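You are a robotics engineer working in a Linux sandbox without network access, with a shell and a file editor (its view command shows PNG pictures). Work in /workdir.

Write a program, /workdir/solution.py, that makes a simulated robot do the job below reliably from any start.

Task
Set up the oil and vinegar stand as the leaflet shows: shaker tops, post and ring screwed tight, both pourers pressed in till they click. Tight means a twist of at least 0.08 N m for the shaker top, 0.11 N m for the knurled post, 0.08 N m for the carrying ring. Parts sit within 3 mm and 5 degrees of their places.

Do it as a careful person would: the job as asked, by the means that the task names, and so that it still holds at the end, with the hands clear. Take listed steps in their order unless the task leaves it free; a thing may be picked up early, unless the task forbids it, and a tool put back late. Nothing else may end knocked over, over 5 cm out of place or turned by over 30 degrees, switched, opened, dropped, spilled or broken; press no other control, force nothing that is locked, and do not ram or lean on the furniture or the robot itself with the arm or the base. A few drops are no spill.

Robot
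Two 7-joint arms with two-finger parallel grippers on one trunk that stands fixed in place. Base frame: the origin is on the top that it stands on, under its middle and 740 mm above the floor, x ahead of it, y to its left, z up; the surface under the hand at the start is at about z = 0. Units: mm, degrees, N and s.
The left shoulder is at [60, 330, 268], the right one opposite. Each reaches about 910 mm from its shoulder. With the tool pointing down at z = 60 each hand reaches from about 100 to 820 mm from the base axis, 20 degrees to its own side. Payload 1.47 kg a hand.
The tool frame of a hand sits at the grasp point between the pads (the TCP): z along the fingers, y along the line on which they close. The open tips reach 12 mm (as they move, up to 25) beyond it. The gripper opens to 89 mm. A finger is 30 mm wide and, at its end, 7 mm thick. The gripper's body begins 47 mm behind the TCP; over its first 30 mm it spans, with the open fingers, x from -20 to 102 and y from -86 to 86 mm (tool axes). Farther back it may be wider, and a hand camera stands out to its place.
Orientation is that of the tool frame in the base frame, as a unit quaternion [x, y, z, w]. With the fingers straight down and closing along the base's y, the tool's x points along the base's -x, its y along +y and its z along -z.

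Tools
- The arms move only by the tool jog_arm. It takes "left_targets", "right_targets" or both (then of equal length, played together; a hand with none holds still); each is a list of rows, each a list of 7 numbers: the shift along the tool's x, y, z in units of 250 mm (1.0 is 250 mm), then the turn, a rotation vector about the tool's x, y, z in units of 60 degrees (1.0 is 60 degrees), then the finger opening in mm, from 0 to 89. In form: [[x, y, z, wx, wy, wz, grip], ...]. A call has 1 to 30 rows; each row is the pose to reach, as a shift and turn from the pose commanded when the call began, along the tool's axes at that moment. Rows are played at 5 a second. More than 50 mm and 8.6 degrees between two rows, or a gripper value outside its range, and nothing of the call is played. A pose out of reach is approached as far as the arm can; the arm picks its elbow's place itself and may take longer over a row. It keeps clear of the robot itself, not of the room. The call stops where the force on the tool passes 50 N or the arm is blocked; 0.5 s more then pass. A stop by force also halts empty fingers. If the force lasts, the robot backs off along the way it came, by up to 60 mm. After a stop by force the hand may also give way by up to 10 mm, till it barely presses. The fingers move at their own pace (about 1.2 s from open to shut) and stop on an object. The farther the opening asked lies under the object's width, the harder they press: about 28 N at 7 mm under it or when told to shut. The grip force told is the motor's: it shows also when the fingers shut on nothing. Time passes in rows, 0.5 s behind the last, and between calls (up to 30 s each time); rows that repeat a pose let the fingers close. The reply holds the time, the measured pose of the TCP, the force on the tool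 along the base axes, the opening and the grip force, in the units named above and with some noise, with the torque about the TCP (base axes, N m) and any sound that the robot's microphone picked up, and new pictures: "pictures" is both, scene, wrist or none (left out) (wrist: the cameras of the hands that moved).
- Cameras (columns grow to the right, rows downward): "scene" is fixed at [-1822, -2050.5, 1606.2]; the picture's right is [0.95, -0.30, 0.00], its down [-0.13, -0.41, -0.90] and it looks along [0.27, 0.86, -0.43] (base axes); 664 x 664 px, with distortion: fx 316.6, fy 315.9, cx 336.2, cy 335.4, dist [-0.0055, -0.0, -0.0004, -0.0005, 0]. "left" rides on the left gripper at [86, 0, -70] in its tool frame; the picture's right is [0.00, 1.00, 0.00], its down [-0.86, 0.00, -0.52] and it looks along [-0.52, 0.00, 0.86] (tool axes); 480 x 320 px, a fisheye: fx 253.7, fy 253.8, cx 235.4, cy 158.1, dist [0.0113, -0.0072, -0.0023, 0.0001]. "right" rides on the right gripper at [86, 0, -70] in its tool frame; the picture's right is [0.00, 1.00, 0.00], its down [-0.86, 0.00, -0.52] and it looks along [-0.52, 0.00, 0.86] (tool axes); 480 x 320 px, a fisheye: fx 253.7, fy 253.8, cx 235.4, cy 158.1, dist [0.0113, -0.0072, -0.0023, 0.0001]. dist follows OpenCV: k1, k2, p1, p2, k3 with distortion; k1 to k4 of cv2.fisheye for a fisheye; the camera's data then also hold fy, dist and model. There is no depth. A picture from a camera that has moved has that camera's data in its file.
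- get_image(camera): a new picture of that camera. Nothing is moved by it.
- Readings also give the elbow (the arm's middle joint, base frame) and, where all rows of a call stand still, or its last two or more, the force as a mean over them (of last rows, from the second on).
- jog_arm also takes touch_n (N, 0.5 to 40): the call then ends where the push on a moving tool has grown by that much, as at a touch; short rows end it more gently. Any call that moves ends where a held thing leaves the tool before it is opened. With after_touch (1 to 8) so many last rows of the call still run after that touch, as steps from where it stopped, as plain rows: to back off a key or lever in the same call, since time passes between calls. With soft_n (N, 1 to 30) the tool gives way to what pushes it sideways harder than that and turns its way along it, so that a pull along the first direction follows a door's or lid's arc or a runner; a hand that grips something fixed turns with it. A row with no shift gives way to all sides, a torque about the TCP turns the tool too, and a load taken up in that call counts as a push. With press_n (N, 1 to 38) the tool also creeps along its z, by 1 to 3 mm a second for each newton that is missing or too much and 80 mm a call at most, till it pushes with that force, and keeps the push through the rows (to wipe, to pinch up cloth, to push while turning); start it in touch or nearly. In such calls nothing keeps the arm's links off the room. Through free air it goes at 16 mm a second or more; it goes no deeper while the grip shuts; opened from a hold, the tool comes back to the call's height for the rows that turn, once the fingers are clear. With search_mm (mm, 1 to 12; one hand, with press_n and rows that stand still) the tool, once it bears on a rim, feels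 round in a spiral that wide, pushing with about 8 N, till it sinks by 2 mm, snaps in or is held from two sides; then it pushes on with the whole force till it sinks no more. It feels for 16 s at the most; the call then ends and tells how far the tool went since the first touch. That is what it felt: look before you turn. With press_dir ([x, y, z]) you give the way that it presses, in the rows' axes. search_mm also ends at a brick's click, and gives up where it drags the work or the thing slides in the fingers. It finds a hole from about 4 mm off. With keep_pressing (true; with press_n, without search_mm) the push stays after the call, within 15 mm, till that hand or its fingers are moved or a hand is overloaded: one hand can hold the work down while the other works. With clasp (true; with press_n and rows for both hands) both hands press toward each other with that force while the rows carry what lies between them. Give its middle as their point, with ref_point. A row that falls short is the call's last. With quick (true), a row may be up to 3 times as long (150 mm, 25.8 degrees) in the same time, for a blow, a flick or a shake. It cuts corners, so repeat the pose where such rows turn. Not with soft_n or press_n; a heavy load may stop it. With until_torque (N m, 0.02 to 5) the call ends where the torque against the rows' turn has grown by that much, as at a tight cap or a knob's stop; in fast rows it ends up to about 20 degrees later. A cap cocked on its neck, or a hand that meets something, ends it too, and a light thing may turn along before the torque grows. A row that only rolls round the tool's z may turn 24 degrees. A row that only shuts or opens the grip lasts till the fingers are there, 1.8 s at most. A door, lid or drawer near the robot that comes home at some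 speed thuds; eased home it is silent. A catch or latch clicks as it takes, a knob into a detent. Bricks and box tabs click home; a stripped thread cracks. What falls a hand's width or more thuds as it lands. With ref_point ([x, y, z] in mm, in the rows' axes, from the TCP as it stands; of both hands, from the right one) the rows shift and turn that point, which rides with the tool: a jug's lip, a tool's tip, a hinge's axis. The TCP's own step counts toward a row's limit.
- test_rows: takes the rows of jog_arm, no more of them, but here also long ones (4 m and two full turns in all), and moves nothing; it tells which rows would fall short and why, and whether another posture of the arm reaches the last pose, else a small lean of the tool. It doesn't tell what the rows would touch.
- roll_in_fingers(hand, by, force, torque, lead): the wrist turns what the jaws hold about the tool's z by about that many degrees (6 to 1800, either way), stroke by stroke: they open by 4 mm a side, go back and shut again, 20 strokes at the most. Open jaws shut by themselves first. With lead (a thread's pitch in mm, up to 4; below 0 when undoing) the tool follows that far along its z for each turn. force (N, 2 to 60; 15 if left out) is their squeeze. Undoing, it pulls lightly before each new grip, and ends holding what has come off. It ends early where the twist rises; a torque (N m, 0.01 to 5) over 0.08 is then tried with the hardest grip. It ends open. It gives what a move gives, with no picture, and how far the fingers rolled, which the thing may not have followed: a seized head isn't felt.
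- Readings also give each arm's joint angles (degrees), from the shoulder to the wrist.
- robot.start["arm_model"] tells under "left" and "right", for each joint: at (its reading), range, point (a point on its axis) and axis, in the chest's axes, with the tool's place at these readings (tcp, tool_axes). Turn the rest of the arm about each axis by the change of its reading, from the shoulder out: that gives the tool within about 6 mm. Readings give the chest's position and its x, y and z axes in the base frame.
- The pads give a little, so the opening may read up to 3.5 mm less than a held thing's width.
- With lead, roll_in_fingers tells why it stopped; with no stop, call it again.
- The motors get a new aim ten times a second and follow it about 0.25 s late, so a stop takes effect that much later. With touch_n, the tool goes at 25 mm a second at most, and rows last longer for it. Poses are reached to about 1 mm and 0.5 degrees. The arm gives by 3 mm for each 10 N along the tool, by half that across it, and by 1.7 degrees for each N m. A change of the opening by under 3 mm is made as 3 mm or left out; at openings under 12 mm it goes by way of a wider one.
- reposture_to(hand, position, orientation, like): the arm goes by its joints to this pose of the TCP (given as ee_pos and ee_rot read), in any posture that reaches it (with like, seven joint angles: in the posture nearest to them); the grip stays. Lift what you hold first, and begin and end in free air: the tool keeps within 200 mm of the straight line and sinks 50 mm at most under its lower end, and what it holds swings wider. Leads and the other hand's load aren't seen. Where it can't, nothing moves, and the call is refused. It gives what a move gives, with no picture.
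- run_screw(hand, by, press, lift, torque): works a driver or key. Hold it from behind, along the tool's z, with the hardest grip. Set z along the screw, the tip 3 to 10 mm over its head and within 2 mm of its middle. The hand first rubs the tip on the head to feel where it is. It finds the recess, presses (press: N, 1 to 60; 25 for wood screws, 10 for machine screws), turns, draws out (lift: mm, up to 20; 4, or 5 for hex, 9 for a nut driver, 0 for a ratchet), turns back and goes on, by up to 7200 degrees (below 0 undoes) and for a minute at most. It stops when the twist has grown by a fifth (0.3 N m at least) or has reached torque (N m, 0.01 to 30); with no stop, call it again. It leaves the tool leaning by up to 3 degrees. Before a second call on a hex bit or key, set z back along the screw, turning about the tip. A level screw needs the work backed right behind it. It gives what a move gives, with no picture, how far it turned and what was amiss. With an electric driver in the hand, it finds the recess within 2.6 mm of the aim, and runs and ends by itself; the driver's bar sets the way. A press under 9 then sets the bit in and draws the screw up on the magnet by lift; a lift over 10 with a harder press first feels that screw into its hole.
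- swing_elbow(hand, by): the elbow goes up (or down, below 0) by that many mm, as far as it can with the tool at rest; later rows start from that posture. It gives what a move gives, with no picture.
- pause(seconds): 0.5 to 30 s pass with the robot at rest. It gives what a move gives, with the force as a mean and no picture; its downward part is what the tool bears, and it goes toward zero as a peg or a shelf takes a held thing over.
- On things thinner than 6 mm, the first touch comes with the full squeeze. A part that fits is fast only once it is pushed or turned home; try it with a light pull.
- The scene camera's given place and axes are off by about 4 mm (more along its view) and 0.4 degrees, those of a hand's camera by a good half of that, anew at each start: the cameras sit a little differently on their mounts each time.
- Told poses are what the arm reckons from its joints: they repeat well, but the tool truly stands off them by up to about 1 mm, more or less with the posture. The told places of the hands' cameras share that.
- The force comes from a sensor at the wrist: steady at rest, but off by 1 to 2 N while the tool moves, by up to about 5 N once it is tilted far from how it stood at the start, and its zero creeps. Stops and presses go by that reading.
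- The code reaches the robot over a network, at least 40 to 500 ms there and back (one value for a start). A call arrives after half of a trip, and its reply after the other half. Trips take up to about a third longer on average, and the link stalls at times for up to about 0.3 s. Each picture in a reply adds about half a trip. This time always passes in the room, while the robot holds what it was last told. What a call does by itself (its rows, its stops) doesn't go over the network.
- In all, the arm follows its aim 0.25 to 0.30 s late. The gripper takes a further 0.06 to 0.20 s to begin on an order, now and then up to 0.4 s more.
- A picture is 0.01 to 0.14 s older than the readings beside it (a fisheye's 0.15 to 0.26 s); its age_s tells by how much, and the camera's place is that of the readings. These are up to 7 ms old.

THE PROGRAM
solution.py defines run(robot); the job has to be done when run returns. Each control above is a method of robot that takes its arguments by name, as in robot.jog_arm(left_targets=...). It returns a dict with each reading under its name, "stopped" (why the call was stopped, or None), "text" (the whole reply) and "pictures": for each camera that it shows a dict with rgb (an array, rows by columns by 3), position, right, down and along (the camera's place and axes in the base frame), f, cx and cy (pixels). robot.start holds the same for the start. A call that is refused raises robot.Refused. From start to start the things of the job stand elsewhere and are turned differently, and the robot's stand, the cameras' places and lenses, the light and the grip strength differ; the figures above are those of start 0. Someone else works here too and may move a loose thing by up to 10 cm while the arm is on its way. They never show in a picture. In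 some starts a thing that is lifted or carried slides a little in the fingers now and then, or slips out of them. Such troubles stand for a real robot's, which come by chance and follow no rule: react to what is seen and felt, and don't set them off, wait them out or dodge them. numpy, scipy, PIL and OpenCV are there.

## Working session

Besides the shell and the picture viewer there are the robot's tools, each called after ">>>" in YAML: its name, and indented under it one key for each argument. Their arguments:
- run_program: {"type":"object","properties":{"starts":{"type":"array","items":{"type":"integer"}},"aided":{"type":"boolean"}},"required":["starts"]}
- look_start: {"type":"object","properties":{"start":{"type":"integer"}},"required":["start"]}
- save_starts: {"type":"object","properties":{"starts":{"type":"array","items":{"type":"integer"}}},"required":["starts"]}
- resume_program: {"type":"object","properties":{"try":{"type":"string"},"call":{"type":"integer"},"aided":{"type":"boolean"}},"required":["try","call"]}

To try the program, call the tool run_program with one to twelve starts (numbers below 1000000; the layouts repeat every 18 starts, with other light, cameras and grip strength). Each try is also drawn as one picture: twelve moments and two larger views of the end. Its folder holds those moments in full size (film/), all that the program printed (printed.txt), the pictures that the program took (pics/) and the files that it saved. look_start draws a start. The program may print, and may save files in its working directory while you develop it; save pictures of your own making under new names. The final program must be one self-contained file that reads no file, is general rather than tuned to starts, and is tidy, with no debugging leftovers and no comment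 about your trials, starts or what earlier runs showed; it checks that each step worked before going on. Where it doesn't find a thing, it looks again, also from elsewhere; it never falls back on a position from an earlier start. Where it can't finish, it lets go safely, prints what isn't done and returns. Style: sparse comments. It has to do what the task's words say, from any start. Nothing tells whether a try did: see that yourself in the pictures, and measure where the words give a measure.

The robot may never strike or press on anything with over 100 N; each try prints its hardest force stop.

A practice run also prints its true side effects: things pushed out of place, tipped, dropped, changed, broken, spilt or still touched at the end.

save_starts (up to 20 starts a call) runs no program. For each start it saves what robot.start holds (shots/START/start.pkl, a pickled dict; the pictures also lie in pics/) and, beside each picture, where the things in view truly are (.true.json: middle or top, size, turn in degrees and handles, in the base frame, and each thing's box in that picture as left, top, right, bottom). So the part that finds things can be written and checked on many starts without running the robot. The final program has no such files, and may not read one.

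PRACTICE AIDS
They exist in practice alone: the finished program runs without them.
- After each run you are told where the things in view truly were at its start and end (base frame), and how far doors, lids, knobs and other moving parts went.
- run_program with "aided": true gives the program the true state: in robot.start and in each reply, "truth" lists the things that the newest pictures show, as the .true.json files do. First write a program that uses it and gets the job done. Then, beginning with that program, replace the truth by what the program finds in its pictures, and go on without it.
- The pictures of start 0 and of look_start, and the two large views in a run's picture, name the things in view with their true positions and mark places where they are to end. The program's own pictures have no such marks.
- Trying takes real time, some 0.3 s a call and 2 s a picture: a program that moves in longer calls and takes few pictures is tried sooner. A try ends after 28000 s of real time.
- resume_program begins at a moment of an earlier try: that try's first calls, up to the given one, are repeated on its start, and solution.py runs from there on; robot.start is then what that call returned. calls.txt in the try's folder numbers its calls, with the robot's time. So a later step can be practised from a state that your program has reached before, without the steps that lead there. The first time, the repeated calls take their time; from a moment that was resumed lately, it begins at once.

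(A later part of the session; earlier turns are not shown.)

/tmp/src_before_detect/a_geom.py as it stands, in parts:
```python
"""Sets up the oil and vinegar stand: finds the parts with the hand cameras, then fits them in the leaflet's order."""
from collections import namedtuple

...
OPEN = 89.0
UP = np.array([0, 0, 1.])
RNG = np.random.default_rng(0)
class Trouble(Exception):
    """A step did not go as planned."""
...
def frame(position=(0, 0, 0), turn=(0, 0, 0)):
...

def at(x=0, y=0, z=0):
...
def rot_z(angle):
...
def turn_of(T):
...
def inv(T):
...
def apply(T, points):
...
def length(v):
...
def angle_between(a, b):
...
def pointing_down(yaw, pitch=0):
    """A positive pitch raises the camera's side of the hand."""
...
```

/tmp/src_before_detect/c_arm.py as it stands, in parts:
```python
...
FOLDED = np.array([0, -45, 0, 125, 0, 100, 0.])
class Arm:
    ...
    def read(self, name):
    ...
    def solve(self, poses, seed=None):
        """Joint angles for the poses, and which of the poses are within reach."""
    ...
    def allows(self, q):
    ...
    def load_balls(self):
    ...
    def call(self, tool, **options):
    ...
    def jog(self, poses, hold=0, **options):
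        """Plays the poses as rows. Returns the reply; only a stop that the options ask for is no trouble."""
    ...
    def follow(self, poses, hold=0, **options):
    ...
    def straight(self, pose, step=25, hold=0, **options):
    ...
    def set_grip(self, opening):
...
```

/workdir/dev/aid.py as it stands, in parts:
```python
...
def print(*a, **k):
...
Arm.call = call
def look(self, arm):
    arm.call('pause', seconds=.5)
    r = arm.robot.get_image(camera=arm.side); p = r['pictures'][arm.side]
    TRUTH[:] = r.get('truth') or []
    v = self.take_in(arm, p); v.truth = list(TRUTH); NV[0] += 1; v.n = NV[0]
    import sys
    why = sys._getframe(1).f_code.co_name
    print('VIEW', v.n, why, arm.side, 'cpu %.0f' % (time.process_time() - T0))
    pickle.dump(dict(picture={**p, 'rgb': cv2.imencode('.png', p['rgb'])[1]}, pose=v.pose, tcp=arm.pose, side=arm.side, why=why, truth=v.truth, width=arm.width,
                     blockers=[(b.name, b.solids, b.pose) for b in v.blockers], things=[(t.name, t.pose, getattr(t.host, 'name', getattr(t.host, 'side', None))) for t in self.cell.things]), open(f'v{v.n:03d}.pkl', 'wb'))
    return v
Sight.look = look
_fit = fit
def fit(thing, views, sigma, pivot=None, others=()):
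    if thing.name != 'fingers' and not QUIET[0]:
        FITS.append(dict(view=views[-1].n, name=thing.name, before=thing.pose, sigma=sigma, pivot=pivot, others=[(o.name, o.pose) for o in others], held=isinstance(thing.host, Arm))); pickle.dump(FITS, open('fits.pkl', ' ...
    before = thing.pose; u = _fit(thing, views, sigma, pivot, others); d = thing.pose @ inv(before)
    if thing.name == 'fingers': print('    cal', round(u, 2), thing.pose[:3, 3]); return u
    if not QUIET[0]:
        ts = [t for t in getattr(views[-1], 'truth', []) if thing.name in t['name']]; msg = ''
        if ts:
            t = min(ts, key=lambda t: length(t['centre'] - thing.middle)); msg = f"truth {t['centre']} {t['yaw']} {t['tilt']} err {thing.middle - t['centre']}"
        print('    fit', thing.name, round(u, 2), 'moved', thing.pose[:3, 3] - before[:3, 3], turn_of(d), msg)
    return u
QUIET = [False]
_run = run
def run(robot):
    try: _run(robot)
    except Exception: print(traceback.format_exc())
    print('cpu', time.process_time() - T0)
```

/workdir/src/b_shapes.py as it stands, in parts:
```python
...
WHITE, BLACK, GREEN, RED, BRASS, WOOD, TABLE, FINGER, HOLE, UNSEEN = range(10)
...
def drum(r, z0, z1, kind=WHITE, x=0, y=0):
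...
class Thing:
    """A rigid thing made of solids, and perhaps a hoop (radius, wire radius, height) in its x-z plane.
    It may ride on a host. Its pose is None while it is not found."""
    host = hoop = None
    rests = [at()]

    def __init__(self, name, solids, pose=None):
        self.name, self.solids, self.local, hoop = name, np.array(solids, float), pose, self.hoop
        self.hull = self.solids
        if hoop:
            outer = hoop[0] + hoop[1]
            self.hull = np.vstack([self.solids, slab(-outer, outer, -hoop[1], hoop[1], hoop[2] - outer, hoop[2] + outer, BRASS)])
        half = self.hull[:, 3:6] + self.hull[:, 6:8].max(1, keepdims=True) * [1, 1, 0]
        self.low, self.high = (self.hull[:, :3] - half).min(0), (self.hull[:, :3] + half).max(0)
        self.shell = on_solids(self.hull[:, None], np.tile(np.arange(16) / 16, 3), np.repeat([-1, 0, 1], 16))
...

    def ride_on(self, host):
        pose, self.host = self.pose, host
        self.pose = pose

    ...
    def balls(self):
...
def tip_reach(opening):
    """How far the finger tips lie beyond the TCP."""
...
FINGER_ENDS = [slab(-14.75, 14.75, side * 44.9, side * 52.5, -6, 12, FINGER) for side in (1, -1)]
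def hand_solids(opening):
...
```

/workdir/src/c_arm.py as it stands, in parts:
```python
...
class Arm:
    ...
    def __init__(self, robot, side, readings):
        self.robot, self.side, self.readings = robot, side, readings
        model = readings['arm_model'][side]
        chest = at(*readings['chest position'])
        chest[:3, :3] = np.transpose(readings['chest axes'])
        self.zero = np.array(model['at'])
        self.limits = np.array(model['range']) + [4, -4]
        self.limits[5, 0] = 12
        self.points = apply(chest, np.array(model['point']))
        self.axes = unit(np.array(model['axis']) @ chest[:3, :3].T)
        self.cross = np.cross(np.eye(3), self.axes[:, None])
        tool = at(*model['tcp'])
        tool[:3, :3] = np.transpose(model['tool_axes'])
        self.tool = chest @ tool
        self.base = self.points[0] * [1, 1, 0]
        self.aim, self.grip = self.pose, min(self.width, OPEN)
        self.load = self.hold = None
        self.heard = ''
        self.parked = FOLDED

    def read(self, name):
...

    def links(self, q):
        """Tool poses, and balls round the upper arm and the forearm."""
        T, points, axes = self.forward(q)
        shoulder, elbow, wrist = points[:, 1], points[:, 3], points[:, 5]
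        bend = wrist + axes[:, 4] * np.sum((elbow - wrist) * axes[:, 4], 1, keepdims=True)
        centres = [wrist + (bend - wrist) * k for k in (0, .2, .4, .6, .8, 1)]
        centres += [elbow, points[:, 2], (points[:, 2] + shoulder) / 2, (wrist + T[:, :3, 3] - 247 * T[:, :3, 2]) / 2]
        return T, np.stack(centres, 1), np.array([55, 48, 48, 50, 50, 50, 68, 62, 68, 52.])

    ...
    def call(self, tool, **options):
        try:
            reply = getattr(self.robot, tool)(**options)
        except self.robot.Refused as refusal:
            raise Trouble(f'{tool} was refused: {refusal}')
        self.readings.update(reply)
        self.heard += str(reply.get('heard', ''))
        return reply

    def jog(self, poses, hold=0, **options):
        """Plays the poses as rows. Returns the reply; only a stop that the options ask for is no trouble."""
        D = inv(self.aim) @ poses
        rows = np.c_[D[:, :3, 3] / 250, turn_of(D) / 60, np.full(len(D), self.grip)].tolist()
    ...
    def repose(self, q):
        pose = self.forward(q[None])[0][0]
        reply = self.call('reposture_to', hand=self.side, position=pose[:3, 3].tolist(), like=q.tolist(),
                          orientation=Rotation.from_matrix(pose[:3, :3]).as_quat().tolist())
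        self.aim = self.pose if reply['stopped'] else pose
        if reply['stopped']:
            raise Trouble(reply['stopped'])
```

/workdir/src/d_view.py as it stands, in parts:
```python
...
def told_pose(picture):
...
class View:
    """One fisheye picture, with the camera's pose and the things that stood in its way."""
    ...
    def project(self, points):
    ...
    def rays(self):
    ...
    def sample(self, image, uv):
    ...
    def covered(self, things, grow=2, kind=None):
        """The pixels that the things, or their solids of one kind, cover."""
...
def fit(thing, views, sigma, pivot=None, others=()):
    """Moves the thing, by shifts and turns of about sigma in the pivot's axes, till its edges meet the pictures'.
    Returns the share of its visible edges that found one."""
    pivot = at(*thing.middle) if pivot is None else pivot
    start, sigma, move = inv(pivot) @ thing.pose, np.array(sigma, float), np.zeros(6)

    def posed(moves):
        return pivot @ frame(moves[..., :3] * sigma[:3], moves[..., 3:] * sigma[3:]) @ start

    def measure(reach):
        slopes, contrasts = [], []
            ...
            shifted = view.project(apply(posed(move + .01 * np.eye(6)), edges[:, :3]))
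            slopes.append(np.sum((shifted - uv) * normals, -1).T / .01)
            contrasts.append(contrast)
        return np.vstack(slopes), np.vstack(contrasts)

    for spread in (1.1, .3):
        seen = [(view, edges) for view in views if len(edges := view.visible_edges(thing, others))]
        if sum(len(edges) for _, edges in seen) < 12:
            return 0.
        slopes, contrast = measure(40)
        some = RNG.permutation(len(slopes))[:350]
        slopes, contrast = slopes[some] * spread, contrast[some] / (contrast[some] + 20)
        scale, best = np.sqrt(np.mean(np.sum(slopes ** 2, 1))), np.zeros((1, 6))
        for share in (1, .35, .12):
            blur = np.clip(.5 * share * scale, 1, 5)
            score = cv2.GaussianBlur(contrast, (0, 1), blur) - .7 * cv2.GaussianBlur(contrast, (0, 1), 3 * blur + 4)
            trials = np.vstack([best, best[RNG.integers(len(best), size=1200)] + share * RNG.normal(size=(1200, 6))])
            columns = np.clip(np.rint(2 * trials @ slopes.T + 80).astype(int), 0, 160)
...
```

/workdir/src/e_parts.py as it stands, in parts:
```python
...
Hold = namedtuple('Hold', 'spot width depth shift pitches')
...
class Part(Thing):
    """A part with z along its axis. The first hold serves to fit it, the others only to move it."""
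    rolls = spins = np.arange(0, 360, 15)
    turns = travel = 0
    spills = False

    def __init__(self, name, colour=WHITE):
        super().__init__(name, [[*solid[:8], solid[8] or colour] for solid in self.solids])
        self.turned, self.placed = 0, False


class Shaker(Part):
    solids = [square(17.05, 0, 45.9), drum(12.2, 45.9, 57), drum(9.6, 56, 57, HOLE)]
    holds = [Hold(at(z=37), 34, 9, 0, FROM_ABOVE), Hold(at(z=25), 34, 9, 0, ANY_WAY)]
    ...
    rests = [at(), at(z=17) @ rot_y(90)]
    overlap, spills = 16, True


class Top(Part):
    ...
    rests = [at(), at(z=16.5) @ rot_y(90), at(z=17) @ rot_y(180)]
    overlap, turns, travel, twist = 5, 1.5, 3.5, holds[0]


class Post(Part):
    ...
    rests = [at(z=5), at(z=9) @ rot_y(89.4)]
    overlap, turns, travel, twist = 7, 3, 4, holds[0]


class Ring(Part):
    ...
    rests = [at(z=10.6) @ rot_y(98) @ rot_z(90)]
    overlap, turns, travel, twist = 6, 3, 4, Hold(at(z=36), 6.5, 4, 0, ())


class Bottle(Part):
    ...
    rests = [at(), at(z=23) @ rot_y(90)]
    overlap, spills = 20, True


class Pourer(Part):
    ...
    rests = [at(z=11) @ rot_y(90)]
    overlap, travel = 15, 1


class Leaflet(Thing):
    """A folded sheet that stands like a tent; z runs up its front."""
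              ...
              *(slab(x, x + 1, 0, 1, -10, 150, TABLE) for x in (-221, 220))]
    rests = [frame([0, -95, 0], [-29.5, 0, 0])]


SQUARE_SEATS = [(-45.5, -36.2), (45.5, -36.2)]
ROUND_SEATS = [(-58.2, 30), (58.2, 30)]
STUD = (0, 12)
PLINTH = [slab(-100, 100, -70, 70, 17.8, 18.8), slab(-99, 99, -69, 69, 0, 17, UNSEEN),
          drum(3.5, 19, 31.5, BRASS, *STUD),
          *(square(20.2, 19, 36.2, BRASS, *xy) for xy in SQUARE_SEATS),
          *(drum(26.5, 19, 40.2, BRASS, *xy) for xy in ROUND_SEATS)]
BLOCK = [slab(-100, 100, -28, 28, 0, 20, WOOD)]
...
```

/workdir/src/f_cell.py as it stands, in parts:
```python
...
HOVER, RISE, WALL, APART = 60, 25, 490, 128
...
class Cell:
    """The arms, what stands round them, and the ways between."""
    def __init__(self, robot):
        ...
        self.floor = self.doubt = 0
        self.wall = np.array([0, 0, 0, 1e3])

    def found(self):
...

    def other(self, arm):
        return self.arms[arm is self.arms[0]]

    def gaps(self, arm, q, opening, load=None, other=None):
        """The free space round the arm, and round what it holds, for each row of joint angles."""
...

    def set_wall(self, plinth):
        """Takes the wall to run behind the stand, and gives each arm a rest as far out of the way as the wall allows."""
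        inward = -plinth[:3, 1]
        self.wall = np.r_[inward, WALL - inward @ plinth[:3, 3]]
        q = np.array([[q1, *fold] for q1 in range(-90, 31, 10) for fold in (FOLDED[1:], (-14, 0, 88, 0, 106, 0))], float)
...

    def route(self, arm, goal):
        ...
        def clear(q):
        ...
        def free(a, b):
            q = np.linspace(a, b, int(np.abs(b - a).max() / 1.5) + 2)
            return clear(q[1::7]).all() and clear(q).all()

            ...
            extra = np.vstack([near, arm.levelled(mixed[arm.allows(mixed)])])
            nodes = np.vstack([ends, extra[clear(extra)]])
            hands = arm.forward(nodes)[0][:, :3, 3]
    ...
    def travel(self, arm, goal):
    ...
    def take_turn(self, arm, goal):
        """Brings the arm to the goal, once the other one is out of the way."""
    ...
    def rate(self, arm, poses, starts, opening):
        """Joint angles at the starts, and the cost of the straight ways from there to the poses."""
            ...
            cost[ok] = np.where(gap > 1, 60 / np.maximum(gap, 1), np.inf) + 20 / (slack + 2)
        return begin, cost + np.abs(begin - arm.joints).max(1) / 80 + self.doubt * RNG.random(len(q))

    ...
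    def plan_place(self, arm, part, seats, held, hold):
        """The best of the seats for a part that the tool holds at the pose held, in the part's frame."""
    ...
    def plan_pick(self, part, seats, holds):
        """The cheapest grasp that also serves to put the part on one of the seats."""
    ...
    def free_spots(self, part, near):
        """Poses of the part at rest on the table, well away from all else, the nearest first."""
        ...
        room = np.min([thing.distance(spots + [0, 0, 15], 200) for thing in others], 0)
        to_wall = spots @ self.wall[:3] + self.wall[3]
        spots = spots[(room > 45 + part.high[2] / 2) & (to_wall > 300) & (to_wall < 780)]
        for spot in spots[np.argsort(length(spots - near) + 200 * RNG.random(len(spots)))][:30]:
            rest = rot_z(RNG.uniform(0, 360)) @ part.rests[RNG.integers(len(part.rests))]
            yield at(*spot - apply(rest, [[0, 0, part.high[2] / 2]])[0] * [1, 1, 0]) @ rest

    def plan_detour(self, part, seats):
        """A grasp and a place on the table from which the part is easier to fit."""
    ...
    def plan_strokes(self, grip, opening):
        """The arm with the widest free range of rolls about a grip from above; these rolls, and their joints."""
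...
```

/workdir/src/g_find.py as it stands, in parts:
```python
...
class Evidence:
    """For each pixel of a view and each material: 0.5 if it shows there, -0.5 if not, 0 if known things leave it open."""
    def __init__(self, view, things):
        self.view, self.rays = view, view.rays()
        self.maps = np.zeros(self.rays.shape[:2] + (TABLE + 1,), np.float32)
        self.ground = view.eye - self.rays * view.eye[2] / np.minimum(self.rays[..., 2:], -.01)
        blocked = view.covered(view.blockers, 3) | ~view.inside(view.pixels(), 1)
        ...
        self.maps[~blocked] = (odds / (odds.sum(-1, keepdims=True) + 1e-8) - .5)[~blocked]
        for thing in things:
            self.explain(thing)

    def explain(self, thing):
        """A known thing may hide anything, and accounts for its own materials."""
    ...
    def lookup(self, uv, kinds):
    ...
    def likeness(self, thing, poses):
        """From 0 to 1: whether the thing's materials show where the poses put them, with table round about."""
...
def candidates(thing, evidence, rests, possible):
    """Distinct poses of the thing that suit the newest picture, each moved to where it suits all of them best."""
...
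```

View /tmp/m.png

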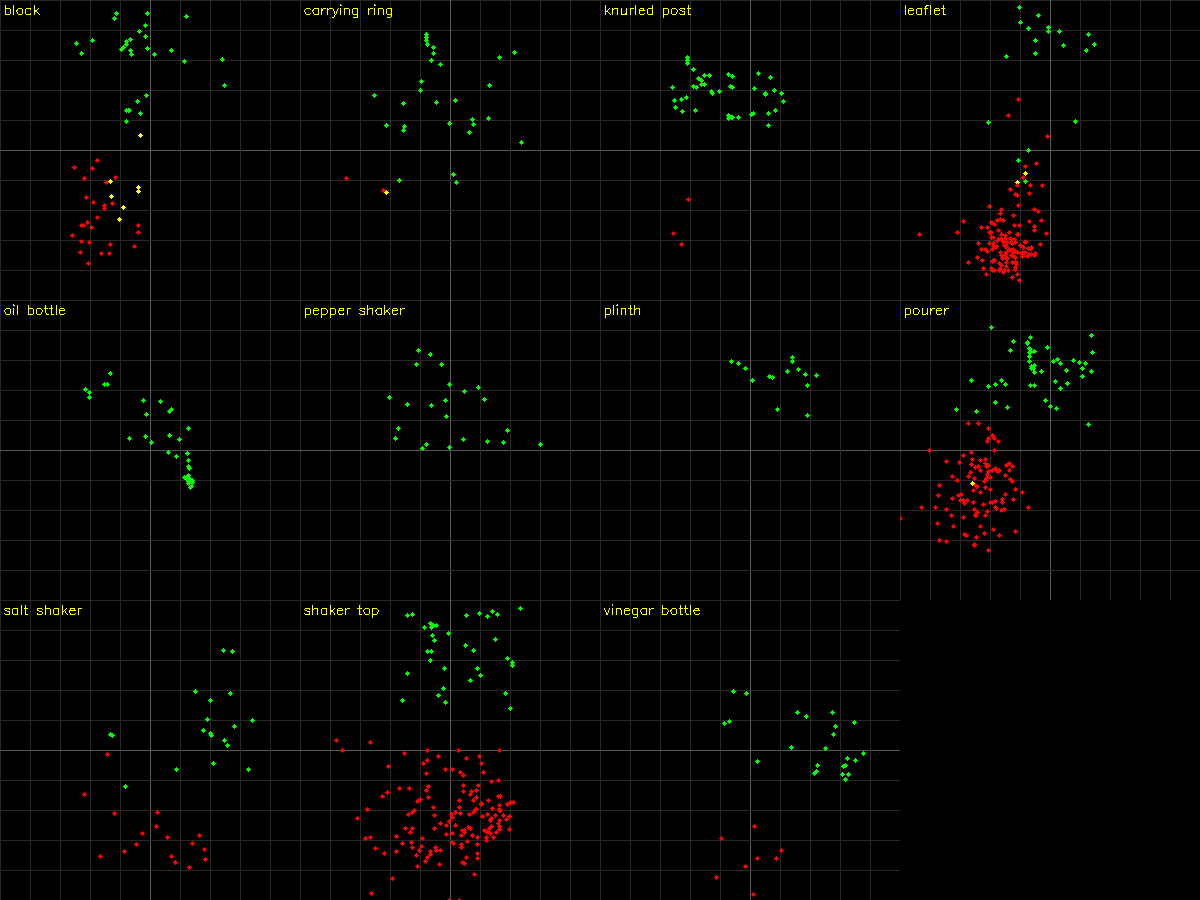

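```bash
cd /workdir && python - <<'E'
p='src/b_shapes.py'; s=open(p).read()
s=s.replace('''    rests = [at()]
''','''    rests = [at()]
    sharpness = .6
''')
s=s.replace('''    It may ride on a host. Its pose is None while it is not found."""''','''    It may ride on a host. Its pose is None while it is not found. It counts as found in one of its rests
    when a share of its edges as great as its sharpness shows in the pictures."""''')
s=s.replace('''    def ride_on(self, host):''','''    def place_on(self, base):
        """The pose on a thing that carries this one, directly or not; None if it does not."""
        if self is base:
            return at()
        below = self.host.place_on(base) if isinstance(self.host, Thing) else None
        return None if below is None else below @ self.local

    def ride_on(self, host):''')
open(p,'w').write(s)

p='src/e_parts.py'; s=open(p).read()
s=s.replace("    overlap, spills = 16, True","    overlap, spills, sharpness = 16, True, .5")
s=s.replace("    overlap, spills = 20, True","    overlap, spills, sharpness = 20, True, .4")
s=s.replace("    overlap, travel = 15, 1","    overlap, travel, sharpness = 15, 1, .67\n    finish = Hold(at(z=28.5), 12, 0, 0, ())")
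s=s.replace("    overlap, turns, travel, twist = 5, 1.5, 3.5, holds[0]","    overlap, turns, travel, finish = 5, 1.5, 3.5, holds[0]")
s=s.replace("    overlap, turns, travel, twist = 7, 3, 4, holds[0]","    overlap, turns, travel, sharpness, finish = 7, 3, 4, .53, holds[0]")
s=s.replace("    overlap, turns, travel, twist = 6, 3, 4, Hold(","    overlap, turns, travel, sharpness, finish = 6, 3, 4, .52, Hold(")
s=s.replace("    spills = False\n","    spills, finish = False, None\n")
s=s.replace("        self.turned, self.placed = 0, False","        self.turned, self.handled = 0, False")
s=s.replace("    rests = [frame([0, -95, 0], [-29.5, 0, 0])]","    rests = [frame([0, -95, 0], [-29.5, 0, 0])]\n    sharpness = .72")
s=s.replace('"""A part with z along its axis. The first hold serves to fit it, the others only to move it."""','''"""A part with z along its axis. The first hold serves to fit it, the others only to move it, and finish to
    drive it home. It enters its seat by overlap and then goes home by travel."""''')
s=s.replace("    sharpness = .6\n","")
open(p,'w').write(s)
s=open('src/b_shapes.py').read().replace("    sharpness = .6\n","    sharpness, handled = .6, False\n"); open('src/b_shapes.py','w').write(s)
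s=open(p).read().replace("        self.turned, self.handled = 0, False\n","").replace("    turns = travel = 0","    turns = travel = turned = 0"); open(p,'w').write(s)

p='src/g_find.py'; s=open(p).read()
s=s.replace('''        for thing in things:
            self.explain(thing)

''','''        self.doubtful = [thing for thing in things if self.bare_share(thing) > .35]
        for thing in things:
            self.explain(thing)

    def bare_share(self, thing):
        """How much of the thing lies where the picture shows the table."""
        return np.mean(self.lookup(self.view.project(apply(thing.pose, thing.skin[thing.skin_kinds != TABLE])), TABLE) > .2)

''')
s=s.replace("        self.view, self.rays = view, view.rays()\n","        self.view, self.rays, self.doubtful = view, view.rays(), []\n")
s=s.replace("        self.ground = view.eye","        ground = view.eye").replace("self.ground","ground")
open(p,'w').write(s)

p='src/d_view.py'; s=open(p).read()
s=s.replace("            return 0.\n","            return np.nan\n").replace("Returns the share of its visible edges that found one.","Returns the share of its visible edges that found one, or NaN if it is out of sight.")
open(p,'w').write(s)

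p='src/f_cell.py'; s=open(p).read()
s=s.replace("        self.wall = np.array([0, 0, 0, 1e3])\n","        self.wall, self.table = np.array([0, 0, 0, 1e3]), None\n")
s=s.replace('''    def other(self, arm):''','''    def on_table(self, points, margin=0):
        if self.table is None:
            return length(points - [300, 0, 0]) < 400 - margin
        inside = np.abs(apply(inv(self.table), points)[..., :2] - [0, 50]) < np.subtract([640, 440], margin)
        return inside.all(-1) & (points[..., 0] > margin - 130)

    def assembly(self, base):
        """The base and all that rides on it as one thing, and the found things that are no part of that."""
        places = {thing: place for thing in self.things if (place := thing.place_on(base)) is not None}
        whole = base
        if len(places) > 1:
            whole = Thing(base.name, np.vstack([t.solids + np.r_[p[:3, 3], [0] * 6] for t, p in places.items()]), base.pose)
        return whole, [thing for thing in self.found() if thing not in places]

    def other(self, arm):''')
s=s.replace('''    def set_wall(self, plinth):
        """Takes the wall to run behind the stand, and gives each arm a rest as far out of the way as the wall allows."""
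        inward = -plinth[:3, 1]
''','''    def set_table(self, plinth):
        """Takes the table to lie in line with the stand, with the wall behind, and finds each arm a rest out of the way."""
        self.table, inward = plinth, -plinth[:3, 1]
''')
s=s.replace('''        to_wall = spots @ self.wall[:3] + self.wall[3]
        spots = spots[(room > 45 + part.high[2] / 2) & (to_wall > 300) & (to_wall < 780)]
''','''        spots = spots[(room > 45 + part.high[2] / 2) & self.on_table(spots, 130) & (spots @ self.wall[:3] + self.wall[3] > 300)]
''')
s=s.replace("rest = rot_z(RNG.uniform(0, 360)) @ part.rests[RNG.integers(len(part.rests))]","rests = part.rests[:1] if part.spills else part.rests[isinstance(part, Post):]\n            rest = rot_z(RNG.uniform(0, 360)) @ rests[RNG.integers(len(rests))]")
s=s.replace("        return begin, cost + np.abs(begin - arm.joints)","        cost[arm.shuns(begin) | arm.shuns(q)] += 20\n        return begin, cost + np.abs(begin - arm.joints)")
s=s.replace("            nodes = np.vstack([ends, extra[clear(extra)]])","            nodes = np.vstack([ends, extra[clear(extra) & ~arm.shuns(extra)]])")
s=s.replace('''            return clear(q[1::7]).all() and clear(q).all()''','''            between_ends = np.abs(q[:, None] - ends).max(-1).min(1) > 15
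            return not arm.shuns(q[between_ends]).any() and clear(q[1::7]).all() and clear(q).all()''')
open(p,'w').write(s)

p='src/c_arm.py'; s=open(p).read()
s=s.replace("        self.parked = FOLDED\n","        self.parked, self.failed = FOLDED, np.zeros((0, 7))\n")
s=s.replace('''    def links(self, q):''','''    def shuns(self, q):
        """Whether the postures are close to one that the arm failed to take."""
        return (np.abs(q[:, None] - self.failed)[..., :6].max(-1) < 8).any(1)

    def links(self, q):''')
s=s.replace('''        self.heard += str(reply.get('heard', ''))
        return reply
''','''        self.heard += str(reply.get('heard', ''))
        return reply

    def lost_load(self):
        return self.load is not None and self.width < self.held_width - 4
''')
s=s.replace("        self.load = self.hold = None\n","        self.load = self.hold = self.held_width = None\n")
s=s.replace('''        reply = self.call('reposture_to', hand=self.side, position=pose[:3, 3].tolist(), like=q.tolist(),
                          orientation=Rotation.from_matrix(pose[:3, :3]).as_quat().tolist())
        self.aim = self.pose if reply['stopped'] else pose
        if reply['stopped']:
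            raise Trouble(reply['stopped'])
''','''        self.failed = np.vstack([self.failed, q])
        reply = self.call('reposture_to', hand=self.side, position=pose[:3, 3].tolist(), like=q.tolist(),
                          orientation=Rotation.from_matrix(pose[:3, :3]).as_quat().tolist())
        self.failed = self.failed[:-1]
        self.aim = self.pose if reply['stopped'] else pose
        if reply['stopped'] or self.lost_load():
            raise Trouble(reply['stopped'] or f'the {self.load.name} slipped out')
''')
open(p,'w').write(s)
E
cat > src/h_sight.py <<'E'
# ---------------------------------------------------------------- looking

SPOTS = np.mgrid[-60:900:40, -700:720:40, 0:1].reshape(3, -1).T
SEEN = .42


def quality(view, points, things):
    """How well the view shows the points, from 0 to 1."""
    uv, ways = view.project(points), points - view.eye
    hidden = view.sample(view.covered(things).astype(np.float32), uv.reshape(-1, len(SPOTS), 2)).reshape(uv.shape[:-1])
    return view.inside(uv, 15) * (1 - hidden) * np.clip((720 - length(ways)) / 300, .03, 1)


def around(centre, spread):
    weights = np.exp(-(length(SPOTS - centre * [1, 1, 0]) / spread) ** 2 / 2) + 1e-9
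    return weights / weights.sum()


class Sight:
    """Takes pictures and keeps the poses of the cell's things up to date."""

    def __init__(self, cell):
        self.cell = cell
        self.told = {arm: inv(arm.pose) @ told_pose(cell.readings['pictures'][arm.side]) for arm in cell.arms}
        self.mounts, self.finger_views, self.last = {}, {arm: [] for arm in cell.arms}, {}
        self.evidence, self.need = [], around(np.array([350, 0, 0]), 330)
        for arm in cell.arms:
            self.take_in(arm, cell.readings['pictures'][arm.side])

    def calibrate(self, arm, picture):
        """Finds where the camera truly sits from the outline of the open fingers."""
        views, fingers = self.finger_views[arm], Thing('fingers', FINGER_ENDS, at())
        views.append(View(picture, self.told[arm]))
        fit(fingers, views, [2, 2, 3.5, .2, .2, .2], self.told[arm])
        self.mounts[arm] = inv(fingers.pose) @ self.told[arm]

    def take_in(self, arm, picture):
        if arm not in self.mounts or arm.width > OPEN - 1 and len(self.finger_views[arm]) < 5:
            self.calibrate(arm, picture)
        blockers = [Thing('hand', hand_solids(arm.width), arm.pose), self.cell.trunk]
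        for each in self.cell.arms:
            centres, radii = each.balls(each.joints[None], each.width)
            solids = [drum(r, z - r, z + r, WHITE, x, y) for (x, y, z), r in zip(centres[0], radii)]
            blockers.append(Thing('arm', solids[:10] if each is arm else solids, at()))
        self.last[arm] = View(picture, arm.pose @ self.mounts[arm], blockers)
        return self.last[arm]

    def look(self, arm):
        """Takes a picture, and gives up the loose things that it shows to be gone."""
        arm.call('pause', seconds=.5)
        view = self.take_in(arm, arm.robot.get_image(camera=arm.side)['pictures'][arm.side])
        view.evidence = Evidence(view, self.cell.found())
        for thing in view.evidence.doubtful:
            if thing.host is None and thing.pose is not None and length(thing.middle - view.eye) < 450:
                if not self.refit(thing, view, [3, 3, 0, 0, 0, 3]) > SEEN - .1:
                    self.lose(thing)
        return view

    def lose(self, thing):
        self.need = around(thing.middle, 80) + .1 * around(thing.middle, 300) + self.need / (1 + 100 * self.need.sum())
        self.evidence = []
        thing.host = thing.local = None
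        return Trouble(f'the {thing.name} is not where it was')

    def refit(self, thing, view, sigma, pivot=None, wide=3):
        """Corrects the pose of the thing, with all that it carries. Returns how well it showed, NaN if out of sight."""
        whole, others = self.cell.assembly(thing)
        before = thing.pose
        best, pose = -1, before
        for scale in {1, wide}:
            whole.pose = before
            support = fit(whole, [view], np.multiply(sigma, scale), pivot, others)
            if not support < best + .1:
                best, pose = support, whole.pose
            if not best < .62:
                break
        thing.pose = pose if best > SEEN else before
        return best

    def detect(self, thing):
        """Sets the thing's pose if two pictures agree on it. A place that only one shows is marked for another look."""
        whole, others = self.cell.assembly(thing)
        rests = thing.rests if thing.handled or len(self.evidence) > 12 else thing.rests[:1]
        for pose in candidates(whole, self.evidence[-10:], rests, self.cell.on_table):
            scores = np.array([each.likeness(whole, pose[None])[0] for each in self.evidence])
            views = [each.view for each, score in zip(self.evidence, scores) if score > .25]
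            whole.pose = pose
            if (scores > .35).sum() > 1:
                turn = 300 / length(whole.high - whole.low)
                if fit(whole, views[-5:], [3, 3, 0, 0, 0, turn], others=others) > thing.sharpness:
                    thing.pose = whole.pose
                    return True
            elif scores[-1] > .45:
                self.need += around(whole.middle, 50) * self.need.sum() / 4
        thing.local = None
        return False

    def best_view(self):
        """The arm and joint angles that show the most of what is needed for the least travel."""
        cell, need, n, options = self.cell, self.need, 400, []
        loaded = [arm for arm in cell.arms if arm.load]
        for arm in loaded or cell.arms:
            if cell.table is None:
                places = RNG.uniform([270, -130, 350], [400, 130, 420], (n, 3))
            else:
                places = SPOTS[RNG.choice(len(need), n, p=need / need.sum())] + RNG.normal([0, 0, 290], [130, 130, 60], (n, 3))
            turns = at(*-arm.pose[:3, 3]) @ arm.pose if loaded else pointing_down(0, RNG.uniform(-25, 10, n))
            poses = frame(places) @ rot_z(RNG.uniform(0, 360, n)) @ turns
            q, ok = arm.solve(poses)
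            ok[ok] = cell.gaps(arm, q[ok], OPEN, arm.load_balls(), cell.other(arm).parked) > 30
            ok &= ~arm.shuns(q)
            q, poses, view = q[ok], poses[ok] @ self.mounts[arm], copy(self.last[arm])
            if not len(q):
                continue
            seen = quality(view, apply(view.pose @ inv(poses), SPOTS), view.blockers[:1])
            effort = 200 + np.abs(q - arm.joints).max(1) + np.abs(cell.other(arm).joints - cell.other(arm).parked).max()
            for i in np.argsort(-seen @ need / effort)[:12]:
                view.pose = poses[i]
                options.append((seen[i] * (quality(view, SPOTS, [cell.trunk, *cell.found()]) > 0) @ need / effort[i], arm, q[i]))
        if not options:
            raise Trouble('no place to look from')
        return max(options, key=lambda option: option[0])[1:]

    def study(self, view):
        cell = self.cell
        self.evidence.append(view.evidence)
        self.need *= 1 - .7 * quality(view, SPOTS, [*view.blockers, *cell.found()])
        for thing in cell.things if len(self.evidence) > 1 else ():
            if thing.local is None and self.detect(thing):
                for each in self.evidence:
                    each.explain(thing)
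                if cell.table is None:
                    cell.set_table(thing.pose)
            if cell.table is None:
                break

    def search(self):
        """Looks from place to place till all things are found."""
        cell = self.cell
        for _ in range(20):
            missing = [thing for thing in cell.things if thing.local is None]
            cell.floor = max([0] + [min(cell.assembly(thing)[0].high[2], 265) for thing in missing])
            if not missing:
                return
            self.need *= np.where(cell.on_table(SPOTS, 30), 1, .3)
            arm, joints = self.best_view()
            if arm.load is None and arm.grip < OPEN:
                arm.set_grip(OPEN)
            cell.take_turn(arm, joints)
            self.study(self.look(arm))
        self.need += around(np.array([350, 0, 0]), 330) * self.need.sum()
        raise Trouble('not found: ' + ', '.join(thing.name for thing in missing))


E
sed -i 's/^from collections import namedtuple/from collections import namedtuple\nfrom copy import copy/' src/a_geom.py
cat > src/j_job.py <<'E'
# ---------------------------------------------------------------- the job

TIGHT = .2


class Job:
    def __init__(self, robot):
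        self.cell = Cell(robot)
        self.sight = Sight(self.cell)
        plinth = self.plinth = Thing('plinth', PLINTH)
        shakers = [Shaker('salt shaker'), Shaker('pepper shaker', BLACK)]
        bottles = [Bottle('oil bottle', GREEN), Bottle('vinegar bottle', RED)]
        post = Post('knurled post')
        self.steps = [*((shaker, plinth, at(*xy, 20)) for shaker, xy in zip(shakers, SQUARE_SEATS)),
                      *((Top('shaker top'), shaker, at(z=48)) for shaker in shakers),
                      (post, plinth, at(*STUD, 20)), (Ring('carrying ring'), post, at(z=130)),
                      *((bottle, plinth, at(*xy, 20)) for bottle, xy in zip(bottles, ROUND_SEATS)),
                      *((Pourer('pourer'), bottle, at(z=100)) for bottle in bottles)]
        parts = sorted((step[0] for step in self.steps), key=lambda part: -np.prod(part.high - part.low))
        self.cell.things = [plinth, Leaflet('leaflet', Leaflet.solids), Thing('block', BLOCK), *parts]
        self.stops = None

    def seats(self, part, host, seat):
        pose = host.pose @ seat
        pose[:3, :3] = self.plinth.pose[:3, :3]
        return pose @ rot_z(part.spins)

    def check_stand(self, view):
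        plinth = self.plinth
        if plinth.pose is None:
            raise Trouble('the stand was moved')
        plinth.pose = at(z=-plinth.pose[2, 3]) @ plinth.pose
        if self.sight.refit(plinth, view, [3, 3, .3, 0, 0, 2]) < SEEN:
            raise self.sight.lose(plinth)

    def pick(self, part, plan):
        cell, sight, arm, hold = self.cell, self.sight, plan.arm, plan.hold
        held, before = inv(part.pose) @ plan.pose, part.middle
        arm.set_grip(plan.opening)
        cell.take_turn(arm, plan.joints)
        view = sight.look(arm)
        if len(cell.found()) < len(cell.things):
            return
        spin = 0 if part.pose[2, 2] > .9 and not isinstance(part, Shaker) else 6
        if not sight.refit(part, view, [4, 4, 0, 0, 0, spin]) > SEEN:
            raise sight.lose(part)
        pose = part.pose @ held
        if length(part.middle - before) > 12 or np.isinf(cell.rate(arm, pose[None], pose[None] @ at(z=-HOVER), plan.opening)[1][0]):
            return
        part.handled = True
        arm.straight(pose @ at(z=-HOVER + 15))
        if arm.straight(pose, step=5, touch_n=7)['stopped']:
            raise sight.lose(part)
        arm.set_grip(0)
        if abs(arm.width - hold.width) > 3.5:
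            raise sight.lose(part)
        arm.load, arm.hold, arm.held_width = part, hold, arm.width
        part.host, part.local, part.turned = arm, inv(held), 0
        arm.follow(at(z=np.array([.5, 1, 2, 3, 5, 10, RISE])) @ arm.aim)

    def bring_over(self, arm, seats):
        """Brings the part in the hand over one of the seats. Returns that seat's number and a picture from there."""
        part = arm.load
        plan = self.cell.plan_place(arm, part, seats, inv(part.local), arm.hold)
        if np.isinf(plan.cost):
            self.stops = np.vstack([spot @ rot_z(part.spins) for spot in self.cell.free_spots(part, part.middle)])
            raise Trouble(f'the {part.name} cannot be put down with this grasp')
        chosen = length((seats - plan.pose @ part.local).reshape(-1, 16)).argmin()
        self.cell.take_turn(arm, plan.joints)
        view = self.sight.look(arm)
        self.sight.refit(part, view, [1.5, .3, 1.5, .5, 3, 1], arm.pose @ at(z=tip_reach(arm.width) - arm.hold.depth))
        return chosen, view

    def lower(self, arm, seat, entry):
        """Lowers the part onto the seat, slowly from the height entry on. Returns how far above the seat it stopped."""
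        target = seat @ inv(arm.load.local)
        arm.straight(at(z=entry + 16) @ target)
        arm.straight(at(z=entry + 5) @ target, step=4)
        lag = (arm.aim - arm.pose)[:3, 3] * [1, 1, 0]
        if not arm.straight(at(*lag - 5 * UP) @ target, step=1.5, touch_n=5)['stopped']:
            raise Trouble(f'the {arm.load.name} met no seat')
        return arm.pose[2, 3] - target[2, 3]

    def let_go(self, arm, host, pose):
        part, arm.load = arm.load, None
        part.host = host
        part.pose = pose
        arm.set_grip(arm.held_width + 10)
        arm.straight(arm.aim @ at(z=-HOVER))

    def put(self, arm, host, seat):
        part = arm.load
        chosen, view = self.bring_over(arm, self.seats(part, host, seat))
        self.check_stand(view)
        if host is not self.plinth and not self.sight.refit(host, view, [.7, .7, 0, 0, 0, 1.5], wide=1) > SEEN:
            raise Trouble(f'the {host.name} is not seen in its place')
        seat = self.seats(part, host, seat)[chosen] @ at(z=part.travel)
        if self.lower(arm, seat, part.overlap) > 2.3:
            arm.jog(arm.aim[None], hold=2, press_n=9, search_mm=4, press_dir=(-arm.aim[2, :3]).tolist())
            if (part.pose - seat)[2, 3] > 2.3:
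                raise Trouble(f'the {part.name} does not go in')
        self.let_go(arm, host, seat)
        self.check_seated(arm, part)

    def check_seated(self, arm, part):
        view, meant = self.sight.look(arm), part.local
        self.check_stand(view)
        support = self.sight.refit(part, view, [.7, .7, 2, 1, 1, 2], part.pose, wide=1)
        off, part.local = inv(meant) @ part.local, meant
        if support < SEEN or length(off[:3, 3]) > 2.8 or angle_between(off[:3, 2], UP) > 4:
            raise self.sight.lose(part)

    def reach_down(self, part, opening):
        """Brings a hand just above the seated part. Returns the arm, the grip pose, its roll and all the free rolls."""
        hold, ring = part.finish, isinstance(part, Ring)
        from_above = hold.spot @ pointing_down(0) @ at(z=hold.depth - tip_reach(hold.width))
        arm, rolls, joints = self.cell.plan_strokes(part.pose @ from_above, opening)
        first = np.argmax(rolls % 180 == 0) if ring else 0 if part.turns else len(rolls) // 2
        arm.set_grip(opening)
        self.cell.take_turn(arm, joints[first])
        view = self.sight.look(arm)
        self.check_stand(view)
        if self.sight.refit(part, view, [.7, .7, 0, 0, 0, 3 * ring], wide=1) < SEEN:
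            raise self.sight.lose(part)
        grip = part.pose @ from_above
        arm.straight(grip @ rot_z(rolls[first]) @ at(z=-45))
        if arm.straight(grip @ rot_z(rolls[first]) @ at(z=0 if part.turns else -3), step=5, touch_n=7)['stopped']:
            raise Trouble(f'the hand met something at the {part.name}')
        return arm, grip, rolls[first], rolls

    def press(self, part):
        """Presses on the collar with the finger tips, astride the spout, till it clicks."""
        arm = self.reach_down(part, part.finish.width)[0]
        start, zero, arm.heard = arm.aim, arm.read('wrist_force')[2], ''
        for depth in np.arange(3, 24, 1.2):
            arm.straight(start @ at(z=depth))
            if 'snap' in arm.heard or arm.read('wrist_force')[2] - zero > 41:
                break
        arm.straight(start @ at(z=-HOVER), step=10)
        if 'snap' not in arm.heard:
            raise Trouble('the pourer does not click')
        part.local = part.local @ at(z=-part.travel)
        self.check_seated(arm, part)

    def screw(self, part):
        ring, width, total = isinstance(part, Ring), part.finish.width, 360 * part.turns
        opening = 56 if ring else width + 12
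        arm, grip, roll, rolls = self.reach_down(part, opening)
        if ring and not part.turned:
            roll = self.square_up(arm, part, roll, rolls)
        while True:
            zero, idle = arm.read('wrist_force'), arm.read('wrist_torque')[2]
            arm.set_grip(0)
            if abs(arm.width - width) > 3.5:
                raise self.sight.lose(part)
            grip = at(*.1 * (arm.read('wrist_force') - zero) * [1, 1, 0]) @ grip
            span = rolls[-1] - roll
            fast = np.clip(total - 60 - part.turned, 0, span)
            angles = np.r_[np.linspace(0, fast, int(fast / 22) + 2), np.linspace(fast, span, int((span - fast) / 4) + 2)]
            angles = np.unique(angles)[1:]
            sunk = (np.minimum(part.turned + angles, total) - min(part.turned, total)) * part.travel / total
            reply = arm.follow(grip @ rot_z(roll + angles) @ at(z=sunk), until_torque=TIGHT)
            tight = reply['stopped'] or arm.read('wrist_torque')[2] - idle > .8 * TIGHT
            done = (turn_of(inv(grip @ rot_z(roll)) @ arm.pose)[2] + 10) % 360 - 10
            sunk = np.interp(done, angles, sunk)
            part.turned += done
            part.local = part.local @ rot_z(-done) @ at(z=-sunk)
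            grip = grip @ at(z=sunk)
            arm.set_grip(opening)
            if tight or part.turned > total + 400:
                break
            end, roll = roll + done, (rolls[0] + (roll + done - rolls[0]) % 180 if ring else rolls[0])
            arm.follow(grip @ rot_z(np.linspace(end, roll, int((end - roll) / 22) + 2)[1:]))
        arm.straight(arm.aim @ at(z=-HOVER))
        if not tight or part.turned < total - 100:
            raise Trouble(f'the {part.name} is not tight')
        self.check_seated(arm, part)

    def square_up(self, arm, ring, roll, rolls):
        """The ring ends as it stood when the thread took it, so it is lifted off and put back in line with the stand."""
        skew = (turn_of(inv(self.plinth.pose) @ ring.pose)[2] + 90) % 180 - 93
        turn = min((a for a in (skew, skew - 180, skew + 180) if rolls[0] <= roll + a < rolls[-1]), key=abs, default=0)
        if abs(turn) < 2:
            return roll
        arm.set_grip(0)
        arm.straight(arm.aim @ at(z=-5), step=.35)
        arm.straight(arm.aim @ rot_z(turn))
        arm.straight(arm.aim @ at(z=8), step=1, touch_n=4)
        ring.local = ring.local @ rot_z(-turn)
        return roll + turn

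    def advance(self, part, host, seat):
        """Does the next thing that the part needs, and tells whether it is done."""
        cell = self.cell
        self.sight.search()
        if isinstance(part.host, Arm):
            arm = part.host
            if self.stops is None:
                self.put(arm, host, seat)
                return part.finish is None
            stop = self.stops[self.bring_over(arm, self.stops)[0]]
            self.lower(arm, stop, 0)
            self.let_go(arm, None, stop)
        elif part.host is None and length((inv(host.pose @ seat) @ part.pose)[:3, 3]) < 3 + part.travel:
            part.ride_on(host)
            return part.finish is None
        elif part.host is None:
            seats = self.seats(part, host, seat)
            plan, self.stops = cell.plan_pick(part, seats, part.holds[:1]), None
            if not plan:
                plan, self.stops = cell.plan_detour(part, seats)
            self.pick(part, plan)
        else:
            self.screw(part) if part.turns else self.press(part)
            return True
        return False

    def back_off(self, arm):
        arm.call('pause', seconds=1)
        if arm.lost_load():
            self.sight.lose(arm.load)
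            arm.load = None
        if arm.load is None and arm.read('finger_force') > 5:
            arm.set_grip(arm.width + 12)
        if self.cell.gaps(arm, arm.joints[None], arm.width, arm.load_balls())[0] < 15 or arm.pose[2, 3] < 150:
            arm.straight(at(z=RISE) @ arm.aim if arm.load else arm.aim @ at(z=-40))

    def fold_arms(self):
        for arm in self.cell.arms:
            arm.straight(at(z=max(0, 340 - arm.aim[2, 3])) @ arm.aim, step=40)
        self.cell.floor = 265
        for arm in self.cell.arms:
            self.cell.travel(arm, FOLDED)
            self.sight.study(self.sight.look(arm))

    def attempt(self, action, *arguments):
        try:
            return action(*arguments)
        except Trouble as trouble:
            print(trouble)
            self.cell.doubt += 2
            for arm in self.cell.arms if action != self.back_off else ():
                self.attempt(self.back_off, arm)

    def run(self):
        self.attempt(self.fold_arms)
        for part, host, seat in self.steps:
            self.cell.doubt = 0
            if not any(self.attempt(self.advance, part, host, seat) for _ in range(16)):
                print('giving up at', part.name)
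                break
        for arm in self.cell.arms:
            self.attempt(self.cell.travel, arm, arm.parked)


def run(robot):
    Job(robot).run()
E
python - <<'E'
p='/workdir/dev/aid.py'; s=open(p).read()
a=s.index('def look(self, arm):'); b=s.index('_fit = fit')
s=s[:a]+'''_take = Sight.take_in
def take_in(self, arm, p):
    v = _take(self, arm, p); v.truth = list(TRUTH); v.n = NV[0]
    import sys
    if sys._getframe(1).f_code.co_name != 'look': return v
    NV[0] += 1; v.n = NV[0]; why = sys._getframe(2).f_code.co_name
    print('VIEW', v.n, why, arm.side, 'cpu %.0f' % (time.process_time() - T0))
    pickle.dump(dict(picture={**p, 'rgb': cv2.imencode('.png', p['rgb'])[1]}, pose=v.pose, tcp=arm.pose, side=arm.side, why=why, truth=v.truth, width=arm.width,
                     blockers=[(b.name, b.solids, b.pose) for b in v.blockers], things=[(t.name, t.pose, getattr(t.host, 'name', getattr(t.host, 'side', None))) for t in self.cell.things]), open(f'v{v.n:03d}.pkl', 'wb'))
    return v
Sight.take_in = take_in
def vs_truth(thing, truth):
    ts = [t for t in truth if thing.name in t['name']]
    if not ts: return ''
    t = min(ts, key=lambda t: length(t['centre'] - thing.middle)); return f"truth {t['centre']} {t['yaw']} {t['tilt']} err {thing.middle - t['centre']}"
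_detect = Sight.detect
def detect(self, thing):
    QUIET[0] = True; r = _detect(self, thing); QUIET[0] = False
    if r:
        msg = vs_truth(thing, [t for e in self.evidence[::-1] for t in e.view.truth]); print('  found', thing.name, thing.middle, msg)
        ts = [length(t['centre'] - thing.middle) for e in self.evidence for t in e.view.truth if thing.name in t['name']]
        if ts and min(ts) > (40 if thing.name == 'leaflet' else 8) and thing.name != 'plinth': print('BAD FIND', thing.name, thing.middle, msg)
    return r
Sight.detect = detect
_lose = Sight.lose
def lose(self, thing):
    import sys
    print('lose', thing.name, 'in', sys._getframe(1).f_code.co_name, thing.middle, vs_truth(thing, TRUTH)); return _lose(self, thing)
Sight.lose = lose
_screw = Job.screw
def screw(self, part):
    try: _screw(self, part)
    finally: print('screwed', part.name, part.turned)
Job.screw = screw
'''+s[b:]
s=s.replace('''        ts = [t for t in getattr(views[-1], 'truth', []) if thing.name in t['name']]; msg = ''
        if ts:
            t = min(ts, key=lambda t: length(t['centre'] - thing.middle)); msg = f"truth {t['centre']} {t['yaw']} {t['tilt']} err {thing.middle - t['centre']}"
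''','''        msg = vs_truth(thing, views[-1].truth)
''')
s=s.replace('''def run(robot):
    try: _run(robot)''','''def run(robot):
    _get = robot.get_image
    def get_image(**k):
        r = _get(**k); TRUTH[:] = r.get('truth') or []; return r
    robot.get_image = get_image
    try: _run(robot)''')
s=s.replace("FITS.append(dict(view=views[-1].n, name=thing.name,","FITS.append(dict(view=views[-1].n, name=thing.name, solids=thing.solids,")
open(p,'w').write(s)
E
cat > dev/survey.py <<'E'

def _run(robot):
    job = Job(robot); job.fold_arms(); job.attempt(job.sight.search); print('views', NV[0])
E
dev/build.sh aid survey
```

```text
1488 solution.py
```

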